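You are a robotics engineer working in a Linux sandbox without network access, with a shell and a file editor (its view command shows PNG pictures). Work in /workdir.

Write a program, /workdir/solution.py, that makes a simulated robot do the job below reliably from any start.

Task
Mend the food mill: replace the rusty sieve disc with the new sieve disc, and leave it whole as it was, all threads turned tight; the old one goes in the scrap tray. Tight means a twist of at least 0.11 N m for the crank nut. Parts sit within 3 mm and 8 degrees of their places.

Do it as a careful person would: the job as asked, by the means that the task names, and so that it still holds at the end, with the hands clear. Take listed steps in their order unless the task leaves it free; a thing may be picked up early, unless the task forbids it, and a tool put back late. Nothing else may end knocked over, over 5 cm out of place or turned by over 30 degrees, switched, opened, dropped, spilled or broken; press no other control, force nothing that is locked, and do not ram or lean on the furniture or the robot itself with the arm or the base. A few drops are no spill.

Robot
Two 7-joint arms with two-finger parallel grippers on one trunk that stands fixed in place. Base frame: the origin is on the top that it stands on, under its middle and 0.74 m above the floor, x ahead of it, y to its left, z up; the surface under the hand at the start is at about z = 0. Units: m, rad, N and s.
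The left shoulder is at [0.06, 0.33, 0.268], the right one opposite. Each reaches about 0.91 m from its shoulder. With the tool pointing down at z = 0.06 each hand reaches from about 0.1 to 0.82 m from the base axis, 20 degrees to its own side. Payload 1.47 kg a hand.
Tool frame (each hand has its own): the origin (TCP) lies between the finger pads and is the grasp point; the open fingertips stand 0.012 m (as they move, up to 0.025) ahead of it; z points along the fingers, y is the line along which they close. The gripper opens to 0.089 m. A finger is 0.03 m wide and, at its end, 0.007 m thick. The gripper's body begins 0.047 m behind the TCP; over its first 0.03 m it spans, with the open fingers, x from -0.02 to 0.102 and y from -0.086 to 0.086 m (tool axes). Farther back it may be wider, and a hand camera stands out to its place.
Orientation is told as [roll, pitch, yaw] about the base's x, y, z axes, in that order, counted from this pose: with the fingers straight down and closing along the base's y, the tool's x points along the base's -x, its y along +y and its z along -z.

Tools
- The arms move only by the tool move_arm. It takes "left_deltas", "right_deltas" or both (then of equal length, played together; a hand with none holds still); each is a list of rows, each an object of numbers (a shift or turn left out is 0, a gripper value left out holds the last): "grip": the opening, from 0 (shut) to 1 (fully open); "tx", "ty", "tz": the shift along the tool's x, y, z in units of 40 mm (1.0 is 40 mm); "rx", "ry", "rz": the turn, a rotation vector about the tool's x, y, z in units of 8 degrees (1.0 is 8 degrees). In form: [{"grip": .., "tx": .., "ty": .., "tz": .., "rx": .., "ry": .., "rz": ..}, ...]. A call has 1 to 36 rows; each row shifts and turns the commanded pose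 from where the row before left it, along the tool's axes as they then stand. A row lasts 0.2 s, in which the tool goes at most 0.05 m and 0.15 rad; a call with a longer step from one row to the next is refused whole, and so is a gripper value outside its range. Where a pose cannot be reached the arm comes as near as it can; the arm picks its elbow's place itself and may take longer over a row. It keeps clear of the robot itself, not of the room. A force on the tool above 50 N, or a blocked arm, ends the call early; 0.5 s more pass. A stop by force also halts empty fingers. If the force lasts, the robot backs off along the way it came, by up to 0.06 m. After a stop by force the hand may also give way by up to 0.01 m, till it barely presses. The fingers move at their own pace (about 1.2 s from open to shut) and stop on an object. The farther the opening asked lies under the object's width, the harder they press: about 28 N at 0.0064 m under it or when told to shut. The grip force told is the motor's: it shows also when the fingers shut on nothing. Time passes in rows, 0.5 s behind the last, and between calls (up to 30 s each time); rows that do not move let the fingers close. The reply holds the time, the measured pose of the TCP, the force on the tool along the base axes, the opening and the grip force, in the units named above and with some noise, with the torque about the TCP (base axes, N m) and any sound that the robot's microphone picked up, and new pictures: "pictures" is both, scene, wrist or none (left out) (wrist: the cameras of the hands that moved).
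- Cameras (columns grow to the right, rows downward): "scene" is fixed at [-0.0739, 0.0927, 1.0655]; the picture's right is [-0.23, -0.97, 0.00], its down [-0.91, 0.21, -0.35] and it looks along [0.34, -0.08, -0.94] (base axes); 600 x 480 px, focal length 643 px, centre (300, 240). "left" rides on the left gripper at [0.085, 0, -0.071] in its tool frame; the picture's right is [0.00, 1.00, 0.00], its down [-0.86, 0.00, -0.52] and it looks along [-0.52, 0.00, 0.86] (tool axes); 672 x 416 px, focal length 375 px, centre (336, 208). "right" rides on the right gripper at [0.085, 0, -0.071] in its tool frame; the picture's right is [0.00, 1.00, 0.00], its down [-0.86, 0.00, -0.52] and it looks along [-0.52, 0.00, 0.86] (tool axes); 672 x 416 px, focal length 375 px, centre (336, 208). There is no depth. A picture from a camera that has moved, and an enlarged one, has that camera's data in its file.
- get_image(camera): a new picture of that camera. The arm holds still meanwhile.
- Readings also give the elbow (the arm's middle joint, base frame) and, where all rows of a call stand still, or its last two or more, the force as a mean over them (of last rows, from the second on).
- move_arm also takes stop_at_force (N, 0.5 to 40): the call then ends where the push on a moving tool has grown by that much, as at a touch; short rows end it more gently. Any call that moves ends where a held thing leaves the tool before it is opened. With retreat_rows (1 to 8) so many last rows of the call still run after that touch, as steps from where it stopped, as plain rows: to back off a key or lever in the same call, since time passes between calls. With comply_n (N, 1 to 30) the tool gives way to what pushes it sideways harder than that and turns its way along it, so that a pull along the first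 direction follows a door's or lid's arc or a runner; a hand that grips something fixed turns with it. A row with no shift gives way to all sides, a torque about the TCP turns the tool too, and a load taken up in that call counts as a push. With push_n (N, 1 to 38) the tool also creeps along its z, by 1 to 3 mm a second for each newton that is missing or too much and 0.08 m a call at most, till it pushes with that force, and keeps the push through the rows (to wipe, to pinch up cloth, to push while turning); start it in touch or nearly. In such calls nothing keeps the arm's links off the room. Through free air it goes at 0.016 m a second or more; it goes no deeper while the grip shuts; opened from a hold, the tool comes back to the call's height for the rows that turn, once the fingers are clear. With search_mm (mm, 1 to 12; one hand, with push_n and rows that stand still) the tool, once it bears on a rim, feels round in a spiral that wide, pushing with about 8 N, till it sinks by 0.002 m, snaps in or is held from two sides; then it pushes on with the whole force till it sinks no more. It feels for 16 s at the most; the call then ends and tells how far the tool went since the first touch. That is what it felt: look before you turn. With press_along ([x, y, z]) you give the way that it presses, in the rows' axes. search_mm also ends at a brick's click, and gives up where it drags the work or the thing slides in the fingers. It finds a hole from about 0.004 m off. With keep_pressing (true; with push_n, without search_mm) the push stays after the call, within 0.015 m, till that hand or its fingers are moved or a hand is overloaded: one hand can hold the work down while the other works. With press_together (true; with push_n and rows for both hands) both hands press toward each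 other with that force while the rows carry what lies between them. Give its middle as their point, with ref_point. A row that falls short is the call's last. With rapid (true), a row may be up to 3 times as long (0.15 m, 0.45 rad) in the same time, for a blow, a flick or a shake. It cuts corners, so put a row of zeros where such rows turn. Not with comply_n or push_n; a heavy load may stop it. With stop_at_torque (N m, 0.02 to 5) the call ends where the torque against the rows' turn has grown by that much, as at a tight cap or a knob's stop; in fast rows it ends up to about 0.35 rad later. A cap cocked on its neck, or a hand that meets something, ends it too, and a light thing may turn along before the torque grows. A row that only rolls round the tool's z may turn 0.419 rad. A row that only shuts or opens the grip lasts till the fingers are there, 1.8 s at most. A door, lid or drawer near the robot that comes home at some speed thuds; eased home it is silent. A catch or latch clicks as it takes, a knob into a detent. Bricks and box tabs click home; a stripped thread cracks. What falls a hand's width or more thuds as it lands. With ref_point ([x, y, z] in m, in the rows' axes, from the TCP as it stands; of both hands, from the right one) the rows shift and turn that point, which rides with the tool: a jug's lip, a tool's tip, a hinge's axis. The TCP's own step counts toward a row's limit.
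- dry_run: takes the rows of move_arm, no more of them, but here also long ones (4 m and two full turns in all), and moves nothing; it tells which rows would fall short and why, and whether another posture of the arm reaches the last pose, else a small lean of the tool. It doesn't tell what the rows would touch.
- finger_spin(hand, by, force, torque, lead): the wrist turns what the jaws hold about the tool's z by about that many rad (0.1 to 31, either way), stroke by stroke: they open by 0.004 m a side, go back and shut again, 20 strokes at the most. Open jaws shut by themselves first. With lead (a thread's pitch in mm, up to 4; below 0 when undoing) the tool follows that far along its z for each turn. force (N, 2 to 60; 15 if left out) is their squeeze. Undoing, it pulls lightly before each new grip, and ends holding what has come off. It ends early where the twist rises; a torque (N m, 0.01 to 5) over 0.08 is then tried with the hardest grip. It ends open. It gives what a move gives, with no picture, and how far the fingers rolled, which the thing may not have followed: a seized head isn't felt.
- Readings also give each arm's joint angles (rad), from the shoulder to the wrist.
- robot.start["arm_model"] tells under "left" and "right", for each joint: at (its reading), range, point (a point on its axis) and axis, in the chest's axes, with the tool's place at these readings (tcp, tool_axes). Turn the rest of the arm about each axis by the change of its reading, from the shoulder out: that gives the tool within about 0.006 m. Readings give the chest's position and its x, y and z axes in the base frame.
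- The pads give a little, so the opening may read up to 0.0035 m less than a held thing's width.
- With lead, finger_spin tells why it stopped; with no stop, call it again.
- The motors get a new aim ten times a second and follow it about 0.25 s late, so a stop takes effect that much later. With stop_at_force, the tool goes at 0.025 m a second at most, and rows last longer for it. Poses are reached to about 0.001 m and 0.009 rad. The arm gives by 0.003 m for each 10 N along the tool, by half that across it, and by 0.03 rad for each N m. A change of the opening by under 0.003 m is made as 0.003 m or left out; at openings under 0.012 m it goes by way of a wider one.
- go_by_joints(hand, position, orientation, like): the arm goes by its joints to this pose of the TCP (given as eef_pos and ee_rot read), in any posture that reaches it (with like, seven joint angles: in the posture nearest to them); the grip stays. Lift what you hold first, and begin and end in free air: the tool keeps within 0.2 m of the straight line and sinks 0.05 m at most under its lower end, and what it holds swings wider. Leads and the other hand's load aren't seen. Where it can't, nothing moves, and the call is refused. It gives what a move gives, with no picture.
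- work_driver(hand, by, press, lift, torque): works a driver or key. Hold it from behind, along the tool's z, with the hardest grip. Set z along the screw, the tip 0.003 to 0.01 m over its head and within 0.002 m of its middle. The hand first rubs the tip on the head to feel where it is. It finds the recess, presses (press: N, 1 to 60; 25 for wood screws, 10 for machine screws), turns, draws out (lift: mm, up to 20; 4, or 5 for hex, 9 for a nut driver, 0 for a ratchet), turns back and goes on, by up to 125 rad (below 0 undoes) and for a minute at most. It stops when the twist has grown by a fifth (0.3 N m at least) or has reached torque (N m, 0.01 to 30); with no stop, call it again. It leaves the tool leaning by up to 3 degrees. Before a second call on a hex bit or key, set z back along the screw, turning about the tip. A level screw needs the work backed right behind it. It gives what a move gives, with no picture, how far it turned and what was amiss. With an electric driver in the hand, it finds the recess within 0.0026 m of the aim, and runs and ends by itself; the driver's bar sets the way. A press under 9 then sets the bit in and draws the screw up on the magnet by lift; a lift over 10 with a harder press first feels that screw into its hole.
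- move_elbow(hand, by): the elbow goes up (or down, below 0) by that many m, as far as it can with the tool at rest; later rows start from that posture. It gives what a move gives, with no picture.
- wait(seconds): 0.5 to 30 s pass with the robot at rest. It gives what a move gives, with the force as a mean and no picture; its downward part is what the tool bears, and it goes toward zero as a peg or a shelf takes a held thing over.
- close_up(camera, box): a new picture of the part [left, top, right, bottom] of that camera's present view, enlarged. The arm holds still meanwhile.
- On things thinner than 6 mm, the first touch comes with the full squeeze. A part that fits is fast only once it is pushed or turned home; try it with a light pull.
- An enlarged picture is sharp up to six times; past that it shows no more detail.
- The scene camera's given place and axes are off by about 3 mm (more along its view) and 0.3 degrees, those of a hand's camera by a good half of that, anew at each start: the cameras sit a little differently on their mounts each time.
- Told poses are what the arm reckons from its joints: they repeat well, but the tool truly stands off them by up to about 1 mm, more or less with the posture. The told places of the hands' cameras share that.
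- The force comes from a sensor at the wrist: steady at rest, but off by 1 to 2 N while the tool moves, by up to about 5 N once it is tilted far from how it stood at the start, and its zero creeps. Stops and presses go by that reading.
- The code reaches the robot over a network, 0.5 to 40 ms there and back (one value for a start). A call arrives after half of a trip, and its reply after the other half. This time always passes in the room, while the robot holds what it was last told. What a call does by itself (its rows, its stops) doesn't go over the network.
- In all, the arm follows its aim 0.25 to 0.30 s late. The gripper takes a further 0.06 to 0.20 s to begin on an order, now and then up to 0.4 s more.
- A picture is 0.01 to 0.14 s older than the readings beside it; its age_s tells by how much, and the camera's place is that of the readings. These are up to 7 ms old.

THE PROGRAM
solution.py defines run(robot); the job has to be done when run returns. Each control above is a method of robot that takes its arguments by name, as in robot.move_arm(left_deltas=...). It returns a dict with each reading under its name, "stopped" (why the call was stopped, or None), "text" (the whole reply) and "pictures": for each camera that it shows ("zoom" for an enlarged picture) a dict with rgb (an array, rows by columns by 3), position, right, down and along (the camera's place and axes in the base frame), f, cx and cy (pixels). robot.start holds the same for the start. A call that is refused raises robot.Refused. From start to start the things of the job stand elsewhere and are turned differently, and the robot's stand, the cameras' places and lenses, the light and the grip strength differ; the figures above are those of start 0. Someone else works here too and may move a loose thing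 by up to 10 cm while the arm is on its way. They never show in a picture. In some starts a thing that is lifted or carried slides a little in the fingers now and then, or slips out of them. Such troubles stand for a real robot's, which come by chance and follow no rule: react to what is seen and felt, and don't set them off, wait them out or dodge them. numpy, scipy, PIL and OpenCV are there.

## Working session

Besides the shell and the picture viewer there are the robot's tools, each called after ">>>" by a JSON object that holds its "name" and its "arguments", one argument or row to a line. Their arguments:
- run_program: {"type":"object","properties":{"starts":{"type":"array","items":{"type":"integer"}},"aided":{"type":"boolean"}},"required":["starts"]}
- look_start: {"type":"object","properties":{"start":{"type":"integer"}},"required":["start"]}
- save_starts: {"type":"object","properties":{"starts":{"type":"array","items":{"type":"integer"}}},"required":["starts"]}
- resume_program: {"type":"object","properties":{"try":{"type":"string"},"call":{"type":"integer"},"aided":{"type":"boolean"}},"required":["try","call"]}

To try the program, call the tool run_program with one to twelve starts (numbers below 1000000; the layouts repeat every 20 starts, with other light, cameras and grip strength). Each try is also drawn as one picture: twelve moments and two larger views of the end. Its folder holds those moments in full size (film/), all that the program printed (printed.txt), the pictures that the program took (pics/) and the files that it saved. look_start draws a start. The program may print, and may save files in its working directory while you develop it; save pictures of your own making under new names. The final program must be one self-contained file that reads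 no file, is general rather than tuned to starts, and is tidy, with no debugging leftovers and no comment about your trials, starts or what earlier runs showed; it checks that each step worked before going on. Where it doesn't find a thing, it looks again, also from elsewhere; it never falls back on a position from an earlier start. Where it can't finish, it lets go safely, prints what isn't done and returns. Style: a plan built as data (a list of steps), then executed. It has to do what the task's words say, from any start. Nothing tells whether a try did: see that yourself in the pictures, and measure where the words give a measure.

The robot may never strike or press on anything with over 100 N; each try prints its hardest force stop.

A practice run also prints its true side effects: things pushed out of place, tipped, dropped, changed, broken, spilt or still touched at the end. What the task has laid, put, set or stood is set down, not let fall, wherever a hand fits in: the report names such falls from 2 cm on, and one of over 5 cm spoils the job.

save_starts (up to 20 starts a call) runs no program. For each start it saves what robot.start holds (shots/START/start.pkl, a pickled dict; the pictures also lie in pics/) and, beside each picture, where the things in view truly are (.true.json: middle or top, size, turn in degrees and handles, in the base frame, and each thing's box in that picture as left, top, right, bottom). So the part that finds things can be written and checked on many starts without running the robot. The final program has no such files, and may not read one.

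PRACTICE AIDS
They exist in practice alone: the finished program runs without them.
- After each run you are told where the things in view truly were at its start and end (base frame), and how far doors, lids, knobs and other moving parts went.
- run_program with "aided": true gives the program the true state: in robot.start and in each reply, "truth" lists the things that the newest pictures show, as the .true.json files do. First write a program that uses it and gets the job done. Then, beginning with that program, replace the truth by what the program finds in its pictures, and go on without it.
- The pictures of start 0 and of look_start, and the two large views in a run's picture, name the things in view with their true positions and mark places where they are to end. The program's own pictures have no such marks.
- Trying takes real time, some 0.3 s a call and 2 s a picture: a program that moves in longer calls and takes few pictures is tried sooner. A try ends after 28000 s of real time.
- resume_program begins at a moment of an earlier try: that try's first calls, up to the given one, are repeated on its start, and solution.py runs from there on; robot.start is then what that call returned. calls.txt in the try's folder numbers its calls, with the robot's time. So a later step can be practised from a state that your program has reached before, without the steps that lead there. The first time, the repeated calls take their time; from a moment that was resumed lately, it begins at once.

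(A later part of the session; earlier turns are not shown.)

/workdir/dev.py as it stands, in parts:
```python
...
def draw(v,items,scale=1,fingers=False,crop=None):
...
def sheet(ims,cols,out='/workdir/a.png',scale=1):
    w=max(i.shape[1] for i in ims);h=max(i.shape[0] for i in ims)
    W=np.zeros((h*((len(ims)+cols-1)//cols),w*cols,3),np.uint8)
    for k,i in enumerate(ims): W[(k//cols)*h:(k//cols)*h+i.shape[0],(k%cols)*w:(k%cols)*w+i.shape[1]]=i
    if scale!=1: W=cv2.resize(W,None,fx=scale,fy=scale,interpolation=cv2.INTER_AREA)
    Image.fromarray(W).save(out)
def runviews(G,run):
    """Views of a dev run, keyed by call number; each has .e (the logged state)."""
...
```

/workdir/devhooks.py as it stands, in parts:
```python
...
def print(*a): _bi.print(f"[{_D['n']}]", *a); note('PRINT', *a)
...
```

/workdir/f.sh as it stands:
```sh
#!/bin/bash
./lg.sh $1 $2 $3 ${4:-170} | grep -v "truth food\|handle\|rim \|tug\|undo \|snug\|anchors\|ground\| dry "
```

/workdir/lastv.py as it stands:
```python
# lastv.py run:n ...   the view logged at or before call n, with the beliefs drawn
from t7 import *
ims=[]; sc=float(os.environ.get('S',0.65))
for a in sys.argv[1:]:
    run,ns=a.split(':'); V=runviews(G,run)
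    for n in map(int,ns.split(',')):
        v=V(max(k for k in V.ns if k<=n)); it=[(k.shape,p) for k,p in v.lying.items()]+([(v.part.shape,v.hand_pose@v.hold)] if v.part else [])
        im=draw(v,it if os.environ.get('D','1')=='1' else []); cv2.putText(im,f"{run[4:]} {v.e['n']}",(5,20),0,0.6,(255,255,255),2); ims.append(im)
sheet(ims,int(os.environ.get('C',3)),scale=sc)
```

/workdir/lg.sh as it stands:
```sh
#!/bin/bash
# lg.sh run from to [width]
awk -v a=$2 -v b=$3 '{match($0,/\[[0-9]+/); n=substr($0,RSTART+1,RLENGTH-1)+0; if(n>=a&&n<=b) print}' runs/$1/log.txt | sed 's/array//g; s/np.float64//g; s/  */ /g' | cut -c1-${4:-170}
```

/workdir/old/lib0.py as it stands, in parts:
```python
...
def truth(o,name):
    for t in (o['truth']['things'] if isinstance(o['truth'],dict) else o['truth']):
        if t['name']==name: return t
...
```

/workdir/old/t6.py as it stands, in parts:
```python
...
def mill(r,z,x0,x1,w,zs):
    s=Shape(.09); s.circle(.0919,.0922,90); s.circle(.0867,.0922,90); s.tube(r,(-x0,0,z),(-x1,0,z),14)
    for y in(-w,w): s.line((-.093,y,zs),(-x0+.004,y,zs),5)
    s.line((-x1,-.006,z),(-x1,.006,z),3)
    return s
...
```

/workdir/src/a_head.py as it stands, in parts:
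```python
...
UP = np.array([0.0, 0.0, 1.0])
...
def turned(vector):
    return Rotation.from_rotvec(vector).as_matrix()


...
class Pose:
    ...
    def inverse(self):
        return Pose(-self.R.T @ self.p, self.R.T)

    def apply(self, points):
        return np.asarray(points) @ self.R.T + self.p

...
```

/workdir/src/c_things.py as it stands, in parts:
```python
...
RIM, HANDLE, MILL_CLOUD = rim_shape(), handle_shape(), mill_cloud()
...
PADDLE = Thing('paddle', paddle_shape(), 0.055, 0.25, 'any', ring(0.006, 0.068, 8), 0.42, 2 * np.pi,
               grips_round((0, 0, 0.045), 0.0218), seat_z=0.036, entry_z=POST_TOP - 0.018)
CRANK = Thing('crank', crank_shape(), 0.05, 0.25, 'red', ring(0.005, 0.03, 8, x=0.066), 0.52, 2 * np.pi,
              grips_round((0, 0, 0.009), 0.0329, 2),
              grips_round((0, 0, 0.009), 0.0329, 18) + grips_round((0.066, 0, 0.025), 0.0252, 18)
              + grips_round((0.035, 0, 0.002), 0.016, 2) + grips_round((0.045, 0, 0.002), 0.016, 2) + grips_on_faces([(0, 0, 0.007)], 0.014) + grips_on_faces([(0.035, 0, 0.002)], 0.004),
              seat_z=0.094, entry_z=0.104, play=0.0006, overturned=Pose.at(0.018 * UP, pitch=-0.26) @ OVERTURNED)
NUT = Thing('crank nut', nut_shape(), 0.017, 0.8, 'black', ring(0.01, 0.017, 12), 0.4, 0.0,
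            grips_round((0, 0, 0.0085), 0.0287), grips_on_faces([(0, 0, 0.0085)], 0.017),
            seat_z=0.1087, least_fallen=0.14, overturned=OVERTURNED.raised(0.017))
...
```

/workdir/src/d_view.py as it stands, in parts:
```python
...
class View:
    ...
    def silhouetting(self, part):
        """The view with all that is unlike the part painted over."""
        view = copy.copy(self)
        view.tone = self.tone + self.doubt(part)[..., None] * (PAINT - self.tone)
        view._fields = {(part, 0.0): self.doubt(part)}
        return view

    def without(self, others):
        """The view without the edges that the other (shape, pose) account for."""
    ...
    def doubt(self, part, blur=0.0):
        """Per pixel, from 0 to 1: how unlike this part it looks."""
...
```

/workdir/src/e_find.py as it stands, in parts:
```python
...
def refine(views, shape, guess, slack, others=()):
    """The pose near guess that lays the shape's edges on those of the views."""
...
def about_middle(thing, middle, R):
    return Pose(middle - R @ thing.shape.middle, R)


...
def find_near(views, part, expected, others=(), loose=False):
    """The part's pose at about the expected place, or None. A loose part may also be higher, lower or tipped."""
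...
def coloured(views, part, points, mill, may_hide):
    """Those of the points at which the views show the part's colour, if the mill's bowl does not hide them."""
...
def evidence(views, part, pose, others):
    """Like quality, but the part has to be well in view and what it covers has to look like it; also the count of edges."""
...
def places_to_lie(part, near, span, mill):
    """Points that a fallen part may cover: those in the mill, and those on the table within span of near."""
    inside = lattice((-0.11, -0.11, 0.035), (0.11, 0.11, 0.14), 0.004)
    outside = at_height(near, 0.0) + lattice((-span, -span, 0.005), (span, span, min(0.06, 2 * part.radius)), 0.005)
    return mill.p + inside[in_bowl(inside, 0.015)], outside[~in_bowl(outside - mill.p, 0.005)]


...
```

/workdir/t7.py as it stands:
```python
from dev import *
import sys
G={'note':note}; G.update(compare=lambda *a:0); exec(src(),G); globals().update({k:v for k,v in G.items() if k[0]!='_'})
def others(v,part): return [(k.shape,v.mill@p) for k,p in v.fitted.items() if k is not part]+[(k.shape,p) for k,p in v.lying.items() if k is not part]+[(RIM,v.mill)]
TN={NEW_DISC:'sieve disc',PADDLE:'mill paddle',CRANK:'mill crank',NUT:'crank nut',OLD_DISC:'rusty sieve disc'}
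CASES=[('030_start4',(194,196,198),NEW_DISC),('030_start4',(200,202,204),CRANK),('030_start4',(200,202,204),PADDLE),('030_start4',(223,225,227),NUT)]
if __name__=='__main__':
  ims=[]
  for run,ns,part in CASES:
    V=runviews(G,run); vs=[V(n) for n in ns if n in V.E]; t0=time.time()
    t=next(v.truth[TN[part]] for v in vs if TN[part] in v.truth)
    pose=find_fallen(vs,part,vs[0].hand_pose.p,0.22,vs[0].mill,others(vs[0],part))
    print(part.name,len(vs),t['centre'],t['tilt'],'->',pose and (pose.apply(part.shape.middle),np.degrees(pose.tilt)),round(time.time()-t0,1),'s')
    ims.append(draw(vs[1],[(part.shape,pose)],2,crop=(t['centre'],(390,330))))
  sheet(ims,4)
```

```bash
cd /workdir; cp old/final_v1.py solution.py; ./f.sh 048_start28 725 743 200 | head -30; echo; ./f.sh 048_start32 820 836 200 | head -24; echo;  ./f.sh 048_start39 655 740 200 | head -40
```

```text
 [729 1600s] PRINT drop 6 paddle: the paddle slipped out of the fingers
 [736 1612s] fallen paddle 0.55x339@(0.348,-0.212,0.081)/111 0.34x323@(0.351,-0.220,0.076)/113 0.07x104@(0.376,-0.192,0.037)/114
 [742 1631s] fallen paddle 0.59x327@(0.348,-0.213,0.081)/111 0.31x317@(0.348,-0.210,0.071)/104 0.07x91@(0.391,-0.236,0.038)/115
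 [742 1631s] truth paddle err mm [-31.4 1.4 48.4] yaw -84.3 -95.0 tilt 111.2 111 at [0.379, -0.223, 0.067]
 [742 1631s] none right 0 0 0
 [743 1644s] none left 0 0 0
 [743 1644s] none right 0 0 0
 [743 1644s] none left 0 0 0
 [743 1644s] none left 0 0 0
 [743 1644s] none right 0 0 0
 [743 1644s] none left 0 0 0
 [743 1644s] none right 0 0 0
 [743 1644s] PRINT drop 6 paddle: there is no way to take the rusty sieve disc
 [743 1644s] none right 0 0 0
 [743 1644s] none left 0 0 0
 [743 1644s] none right 0 0 0
 [743 1644s] none left 0 0 0
 [743 1644s] none left 0 0 0
 [743 1644s] none right 0 0 0
 [743 1644s] none left 0 0 0
 [743 1644s] none right 0 0 0
 [743 1644s] PRINT drop 6 paddle: there is no way to take the rusty sieve disc
 [743 1644s] none right 0 0 0
 [743 1644s] none left 0 0 0
 [743 1644s] none right 0 0 0
 [743 1644s] none left 0 0 0
 [743 1644s] none left 0 0 0
 [743 1644s] none right 0 0 0
 [743 1644s] none left 0 0 0
 [743 1644s] none right 0 0 0

 [822 1774s] PRINT drop 7 paddle: the paddle slipped out of the fingers
 [832 1789s] fallen paddle 0.43x358@(0.415,-0.074,0.087)/128 0.11x149@(0.430,-0.062,0.041)/116 -0.01x92@(0.444,-0.059,0.050)/130
 [832 1789s] truth paddle err mm [-16.4 -21. 51.8] yaw -175.6 117.0 tilt 127.9 130 at [0.427, -0.045, 0.069]
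 [832 1789s] none right 0 0 0
 [836 1807s] none left 0 0 0
 [836 1807s] none right 0 0 0
 [836 1807s] none left 0 0 0
 [836 1807s] none left 0 0 0
 [836 1807s] none right 0 0 0
 [836 1807s] none left 0 0 0
 [836 1807s] none right 0 0 0
 [836 1807s] PRINT drop 7 paddle: there is no way to take the rusty sieve disc
 [836 1807s] none right 0 0 0
 [836 1807s] none left 0 0 0
 [836 1807s] none right 0 0 0
 [836 1807s] none left 0 0 0
 [836 1807s] none left 0 0 0
 [836 1807s] none right 0 0 0
 [836 1807s] none left 0 0 0
 [836 1807s] none right 0 0 0
 [836 1807s] PRINT drop 7 paddle: there is no way to take the rusty sieve disc
 [836 1807s] none right 0 0 0
 [836 1807s] none left 0 0 0
 [836 1807s] none right 0 0 0

 [658 1456s] PRINT drop 3 crank: the crank slipped out of the fingers
 [665 1467s] near paddle 0.6593 [ 190. -101. 36.] -93.0449 [ 0. 0. -0.] 1
 [665 1467s] fallen crank -0.02x312@(0.190,-0.100,0.112)/166 -0.29x299@(0.220,-0.069,0.162)/164 -0.32x330@(0.190,-0.100,0.094)/0
 [672 1480s] near paddle 0.5593 [ 190.4 -101.5 36. ] -92.3588 [0. 0. 0.] 1
 [672 1480s] fallen crank -0.03x286@(0.192,-0.101,0.110)/163 -0.29x287@(0.219,-0.068,0.164)/169 -0.31x324@(0.191,-0.099,0.096)/3
 [678 1492s] near paddle 0.6034 [ 190.6 -101. 36. ] -93.0063 [ 0. 0. -0.] 1
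 [678 1492s] fallen crank 0.19x81@(0.440,-0.127,0.014)/81 -0.26x17@(0.458,-0.127,0.015)/97 -0.28x22@(0.458,-0.140,0.016)/98
 [684 1505s] near paddle 0.6678 [ 191.6 -102.8 36. ] -92.5389 [ 0. 0. -0.] 1
 [684 1505s] fallen crank -0.00x23@(0.188,-0.102,0.111)/164 -0.30x29@(0.189,-0.102,0.093)/2 -0.29x118@(0.219,-0.071,0.161)/162
 [692 1525s] fallen crank 0.39x54@(0.259,-0.038,0.060)/95 -0.30x0@(0.219,-0.069,0.145)/0 -0.30x0@(0.190,-0.101,0.094)/0
 [706 1550s] near paddle 0.6857 [ 189.9 -100.4 36. ] -93.1234 [ 0. 0. -0.] 1
 [706 1550s] fallen crank -0.31x11@(0.456,-0.123,0.021)/108 -0.22x20@(0.438,-0.123,0.016)/75 0.09x69@(0.191,-0.079,0.029)/128
 [715 1576s] fallen crank -0.30x0@(0.190,-0.100,0.094)/0 0.00x0@(0.190,-0.100,0.112)/165 0.02x11@(0.218,-0.069,0.163)/165
 [722 1592s] fallen crank -0.30x0@(0.219,-0.069,0.145)/0 -0.30x0@(0.190,-0.100,0.094)/0 0.00x0@(0.219,-0.069,0.163)/165
 [729 1606s] fallen crank -0.30x0@(0.219,-0.069,0.145)/0 -0.30x0@(0.190,-0.100,0.094)/0 0.00x0@(0.219,-0.069,0.163)/165
 [737 1621s] fallen crank -0.30x0@(0.219,-0.069,0.145)/0 -0.30x0@(0.190,-0.100,0.094)/0 0.00x0@(0.219,-0.069,0.163)/165
 [737 1621s] PRINT drop 3 crank: the crank is not to be seen
```

```bash
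cd /workdir && ./lg.sh 048_start34 615 810 200 | grep -v "truth food\|handle\|rim \|tug\|undo \|snug\|ground\| dry " | head -70; ls runs/048_start34/pics | wc -l; ls runs/048_start39/pics | wc -l; ls runs/048_start28/pics | wc -l
```

```text
 [618 1312s] PRINT SOUND thud
 [619 1313s] PRINT drop 2 crank nut: the crank nut slipped out of the fingers
 [628 1328s] near crank 0.8051 [222.3 -33.9 96.3] -87.947 [ 1.1 10.3 0. ] 1
 [628 1328s] near paddle 0.6967 [221.7 -34.5 36. ] -89.117 [0. 0. 0.] 1
 [628 1328s] anchors 711
 [628 1328s] anchors 110
 [628 1328s] fallen crank nut 0.00x0@(0.213,-0.059,0.004)/22 0.00x0@(0.217,-0.063,0.020)/158 0.06x78@(-0.061,-0.010,0.016)/103
 [635 1347s] near crank 0.7492 [221.9 -34.2 95.7] -88.1724 [ 0.6 7.2 -0. ] 1
 [635 1347s] near paddle 0.7417 [221.7 -34.1 36. ] -87.1479 [0. 0. 0.] 1
 [635 1347s] anchors 751
 [635 1347s] anchors 90
 [635 1347s] fallen crank nut 0.01x6@(-0.073,0.006,0.019)/119 0.01x8@(-0.059,-0.006,0.010)/60 0.01x16@(-0.059,0.005,0.011)/61
 [641 1365s] near crank 0.7267 [221.7 -33.3 96.3] -87.8018 [-0.8 11.2 0. ] 1
 [641 1365s] near paddle 0.6353 [221.8 -34.5 36. ] -88.7591 [0. 0. 0.] 1
 [641 1365s] anchors 1791
 [641 1365s] anchors 185
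 [641 1365s] fallen crank nut 0.13x84@(0.241,-0.071,0.022)/68 0.12x124@(0.227,-0.068,0.033)/111 0.04x238@(0.245,-0.066,0.033)/67
 [647 1385s] anchors 655
 [647 1385s] anchors 131
 [647 1385s] fallen crank nut 0.00x0@(0.197,-0.086,0.092)/102 0.00x2@(0.194,-0.080,0.081)/103 0.00x4@(0.184,-0.093,0.077)/77
 [655 1411s] anchors 102
 [655 1411s] anchors 118
 [655 1411s] fallen crank nut -0.85x0@(0.212,0.075,0.078)/99 -0.89x0@(0.329,-0.059,0.085)/131 -0.79x0@(0.211,0.067,0.073)/98
 [662 1432s] anchors 0
 [662 1432s] anchors 188
 [662 1432s] fallen crank nut 0.00x0@(0.168,-0.024,0.145)/0 0.00x0@(0.168,-0.024,0.162)/180 0.01x6@(0.222,-0.034,0.109)/0
 [669 1451s] anchors 1
 [669 1451s] anchors 599
 [669 1451s] fallen crank nut 0.22x126@(0.802,0.523,0.018)/110 0.21x114@(0.802,0.509,0.018)/110 0.00x0@(0.168,-0.024,0.145)/0
 [683 1478s] anchors 0
 [683 1478s] anchors 177
 [683 1478s] fallen crank nut 0.14x78@(0.797,0.545,0.021)/121 0.00x0@(0.222,-0.034,0.109)/0 0.00x0@(0.222,-0.034,0.126)/180
 [693 1499s] anchors 0
 [693 1499s] anchors 15
 [693 1499s] fallen crank nut 0.00x0@(0.168,-0.024,0.145)/0 0.00x0@(0.222,-0.034,0.109)/0 0.00x0@(0.168,-0.024,0.162)/180
 [700 1513s] anchors 0
 [700 1513s] anchors 301
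 [700 1513s] fallen crank nut 0.00x0@(0.168,-0.024,0.145)/0 0.00x0@(0.222,-0.034,0.109)/0 0.00x0@(0.168,-0.024,0.162)/180
 [700 1513s] truth crank nut err mm [595.4 599.9 -19.8] yaw 171.2 -30.0 tilt 121.1 90 at [0.202, -0.055, 0.049]
 [700 1513s] none left 0 0 0
 [701 1513s] chosen left 3.5445 363 0 [0.7834 0.5337 0.0384] [-25.6 49. -0. ] 2.9333
 [706 1540s] PRINT drop 2 crank nut: the left hand met something on its way
 [721 1567s] anchors 0
 [721 1567s] anchors 163
 [721 1567s] fallen crank nut 0.00x0@(0.222,-0.034,0.109)/0 0.00x0@(0.222,-0.034,0.126)/180 0.09x80@(0.799,0.452,0.020)/118
 [729 1582s] anchors 0
 [729 1582s] anchors 412
 [729 1582s] fallen crank nut 0.00x0@(0.222,-0.034,0.109)/0 0.00x0@(0.222,-0.034,0.126)/180 0.13x128@(0.785,0.340,0.012)/72
 [735 1597s] near crank 0.7138 [221.6 -34.5 94.7] -88.1962 [-0.9 11.8 0. ] 1
 [735 1597s] near paddle 0.6706 [222.5 -35.7 36. ] -89.0097 [0. 0. 0.] 1
 [735 1597s] anchors 2474
 [735 1597s] anchors 319
 [735 1597s] fallen crank nut -0.00x0@(0.797,0.545,0.021)/121 -0.00x0@(0.783,0.545,0.012)/59 0.13x224@(0.312,-0.027,0.014)/91
 [742 1621s] anchors 809
 [742 1621s] anchors 132
 [742 1621s] fallen crank nut -0.00x0@(0.797,0.545,0.021)/121 -0.00x0@(0.783,0.545,0.012)/59 0.00x0@(0.189,-0.082,0.094)/105
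 [749 1640s] anchors 135
 [749 1640s] anchors 175
 [749 1640s] fallen crank nut -1.04x0@(0.330,-0.048,0.095)/131 -0.83x0@(0.324,-0.061,0.081)/131 0.00x0@(0.294,-0.043,0.109)/131
 [756 1661s] anchors 1
 [756 1661s] anchors 200
 [756 1661s] fallen crank nut -0.00x0@(0.797,0.545,0.021)/121 0.00x0@(0.223,-0.035,0.109)/0 -0.59x0@(0.175,-0.127,0.065)/131
 [763 1682s] anchors 1
 [763 1682s] anchors 642
 [763 1682s] fallen crank nut 0.21x132@(0.786,0.037,0.011)/69 0.19x124@(0.801,0.038,0.018)/111 0.00x0@(0.223,-0.035,0.109)/0
 [787 1747s] anchors 1
 [787 1747s] anchors 22
 [787 1747s] fallen crank nut 0.00x0@(0.223,-0.035,0.109)/0 0.00x0@(0.238,-0.079,0.023)/97 0.00x0@(0.250,-0.074,0.035)/96
 [798 1771s] anchors 0
 [798 1771s] anchors 28
798
726
310
```

```bash
cd /workdir && export OMP_NUM_THREADS=1 OPENBLAS_NUM_THREADS=1; D=0 S=0.8 C=3 python3 lastv.py 048_start28:738,740,742 048_start32:828,830,832 048_start39:661,663,665 048_start34:624,626,628
```

```text
(no output)
```

View /workdir/a.png

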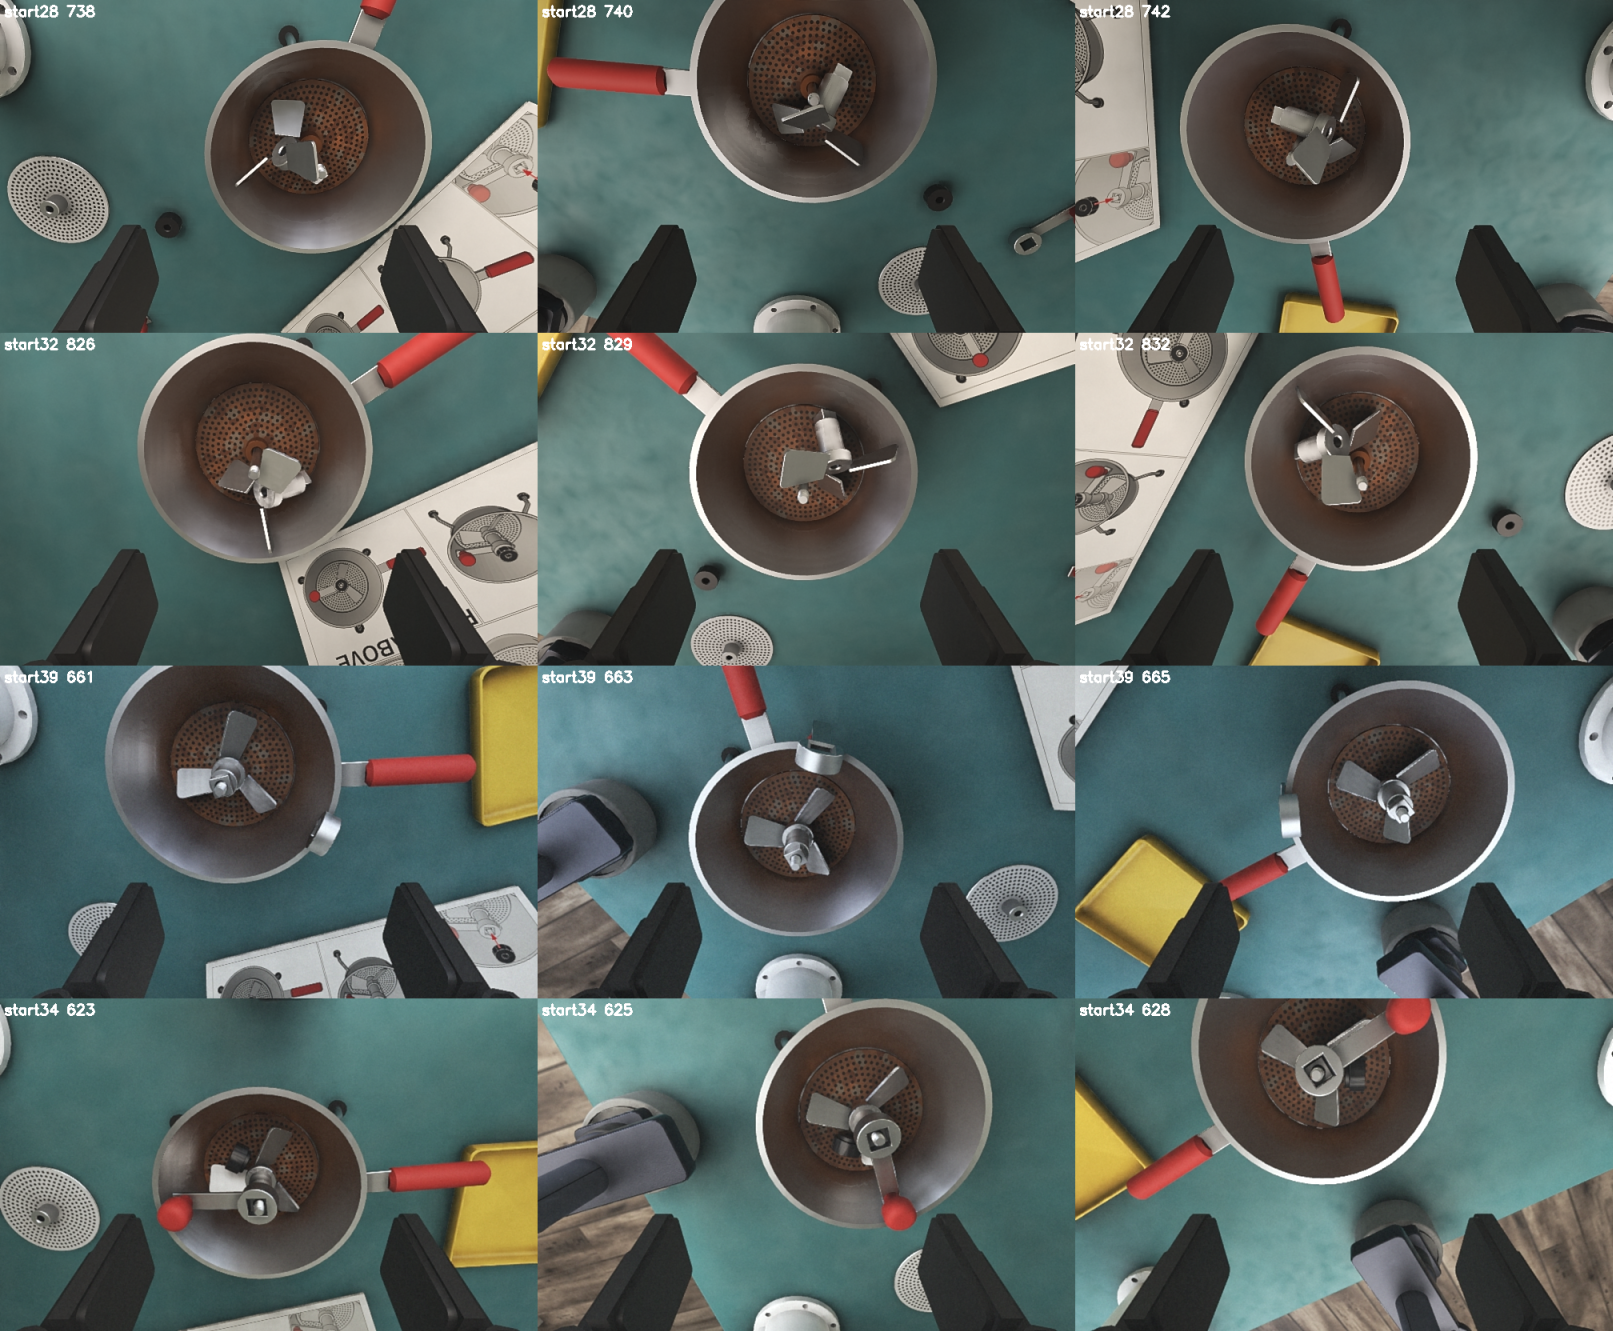

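```bash
cd /workdir && cat t9.py | head -60; cat > t22.py <<'EOF'
from t7 import *
V=runviews(G,'048_start34'); vs=[V(n) for n in (623,625,628)]; v=vs[-1]; part=NUT
t=next(x.truth[TN[part]] for x in vs if TN[part] in x.truth); print(t)
fitted=dict(v.fitted); oth=[(k.shape,v.mill@p) for k,p in fitted.items()]+[(RIM,v.mill)]
for k in (CRANK,PADDLE):
    o=[(j.shape,v.mill@p) for j,p in fitted.items() if j is not k]+[(RIM,v.mill)]
    fitted[k]=v.mill.inverse()@find_near(vs,k,v.mill@fitted[k],o,loose=k is CRANK)
oth=[(k.shape,v.mill@p) for k,p in fitted.items()]+[(RIM,v.mill)]
cleared=[x.without(oth) for x in vs+[x.silhouetting(part) for x in vs]]
c=np.array(t['centre'])
res=[]
for a in np.radians(np.arange(0,360,15)):
    g=about_middle(part,c,turned(a*UP)@turned([np.pi/2,0,0]))
    p=refine(vs,part.shape,g,(0.003,0.003,0.002,0.1,0.1,0.1),oth)
    res.append((evidence(cleared,part,p,oth),evidence(cleared[:3],part,p,oth)[0],evidence(cleared[3:],part,p,oth)[0],np.degrees(a),p))
res.sort(key=lambda r:-r[0][0])
for r in res[:4]: print(r[:4],r[4].apply(part.shape.middle))
p=res[0][4]
pts=places_to_lie(part,c,0.24,v.mill)[0]; an=coloured(vs,part,pts,v.mill,True); print(len(an),'near true',(np.linalg.norm(an-c,axis=1)<0.016).sum())
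ims=[draw(x,[(part.shape,p,oth)],3,crop=(c,(400,330))) for x in vs]
for x in vs:
    d=x.doubt(part); x.rgb=np.dstack([(d*255).astype(np.uint8)]*3); ims.append(draw(x,[],3,crop=(c,(400,330))))
sheet(ims,3)
EOF
export OMP_NUM_THREADS=1 OPENBLAS_NUM_THREADS=1; python3 t22.py
```

```text
# offline test of find_fallen on every logged search:  t9.py [run-glob ...] [part=word] [max=N] [n=..] [cols=]
from t7 import *
import re, multiprocessing as mp
h=open('/workdir/devhooks.py').read(); exec(h[h.index('_FITS = []'):],G)
NAME={t.name:t for t in TN}
def cases(runs):
    for r in runs:
        r,_,ns=r.partition(':')
        for d in sorted(glob.glob(f'/workdir/runs/{r}*' if not ns else f'/workdir/runs/{r}')):
            if not os.path.exists(d+'/views.pkl'): continue
            for m in re.finditer(r'\[(\d+) \d+s\] fallen (crank nut|crank|paddle|new sieve disc|rusty sieve disc)',open(d+'/log.txt').read()):
                if not ns or m[1] in ns.split(','): yield os.path.basename(d),int(m[1]),m[2]
LOG=[]
def scene(run,n):
    V=runviews(G,run); ns=[k for k in V.ns if k<=n]; vs=[V(k) for k in ns[-3:]]; v=vs[-1]
    job=Job(type('R',(),dict(start={}))); job.mill,job.fitted,job.lying=v.mill,v.fitted,v.lying
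    for k in ns:
        if not V.E[k][0]['part']: job.table.take_in(V(k))
    job.table.explain(job.footprints()); return job,vs
def one(c):
    run,n,name=c; part=NAME[name]; job,vs=scene(run,n); job.forget(part)
    t=next((v.truth[TN[part]] for v in vs if TN[part] in v.truth),None); LOG.clear(); G['note']=lambda *a:LOG.append(a); t0=time.process_time()
    v=vs[-1]; z=v.hand_pose.p[2]
    _,pose=job.make_out(job.right,vs,part,v.hand_pose.p,z,v.mill@Pose(part.seat_z*UP))
    cl=None if pose is None else pose.apply(part.shape.cloud); mid=None if pose is None else (cl.min(0)+cl.max(0))/2
    err=None if pose is None or t is None else np.linalg.norm(mid-t['centre'])*1e3
    txt=f"{run[:3]}_{run[9:]} {n} {name[:5]} z{z:.2f} d{t and round(apart(t['centre'],v.hand_pose.p),2)} t{t and t['tilt']} -> "+('none' if pose is None else f"err {err and round(err)}")+f" | {[a[1] for a in LOG if a[0]=='anchors']} {time.process_time()-t0:.0f}s "+[a for a in LOG if a[0]=='fallen'][-1][2]
    c=mid if pose is not None else np.array(t['centre'] if t else v.hand_pose.p)
    return txt,np.hstack([draw(u,[(part.shape,pose,others(v,part))],2 if part is NUT else 1,crop=(c,(220,220)))[::1] for u in vs]),pose and (pose.p,pose.R)
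if __name__=='__main__':
    opt=dict(a.split('=') for a in sys.argv[1:] if '=' in a)
    C=[c for c in cases([a for a in sys.argv[1:] if '=' not in a]) if opt.get('part','') in c[2]]
    seen={}; C=[c for c in C if seen.setdefault(c[0],[]).append(0) or len(seen[c[0]])<=int(opt.get('max',99))]
    with mp.Pool(int(os.cpu_count())) as p: R=p.map(one,C,1)
    for k,r in enumerate(R): print(k,r[0][:int(opt.get('w',175))])
    sheet([r[1] for r in R],int(opt.get('cols',2)))
    old=pickle.load(open('found.pkl','rb')) if os.path.exists('found.pkl') else {}
    pickle.dump({**old,**{c:r[2] for c,r in zip(C,R)}},open('found.pkl','wb'))
{'name': 'crank nut', 'centre': [0.202, -0.055, 0.049], 'size': [0.03, 0.03, 0.017], 'yaw': -30.0, 'tilt': 90, 'foot_top_z': [0.029, 0.068]}
     . near crank 0.808 [222.3825 -33.8251  96.2853] -88.19 [ 1.6356 10.4783 -0.    ] 1
     . near paddle 0.694 [221.7355 -34.5022  36.    ] -89.097 [0. 0. 0.] 1
((np.float64(0.09655757477609336), np.float64(228.0)), np.float64(0.18826024306648256), np.float64(0.004854906485704136), np.float64(330.0)) [ 0.2025 -0.0546  0.0486]
((np.float64(-0.09293637925455907), np.float64(246.0)), np.float64(-0.03955482404815169), np.float64(-0.14631793446096644), np.float64(150.0)) [ 0.2024 -0.0544  0.0504]
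((np.float64(-0.10294379345755537), np.float64(248.0)), np.float64(-0.10074904312453076), np.float64(-0.10513854379057998), np.float64(135.0)) [ 0.2022 -0.055   0.0493]
((np.float64(-0.11411315596529416), np.float64(224.0)), np.float64(-0.09452002091067178), np.float64(-0.13370629101991655), np.float64(315.0)) [ 0.2029 -0.055   0.0482]
740 near true 142
```

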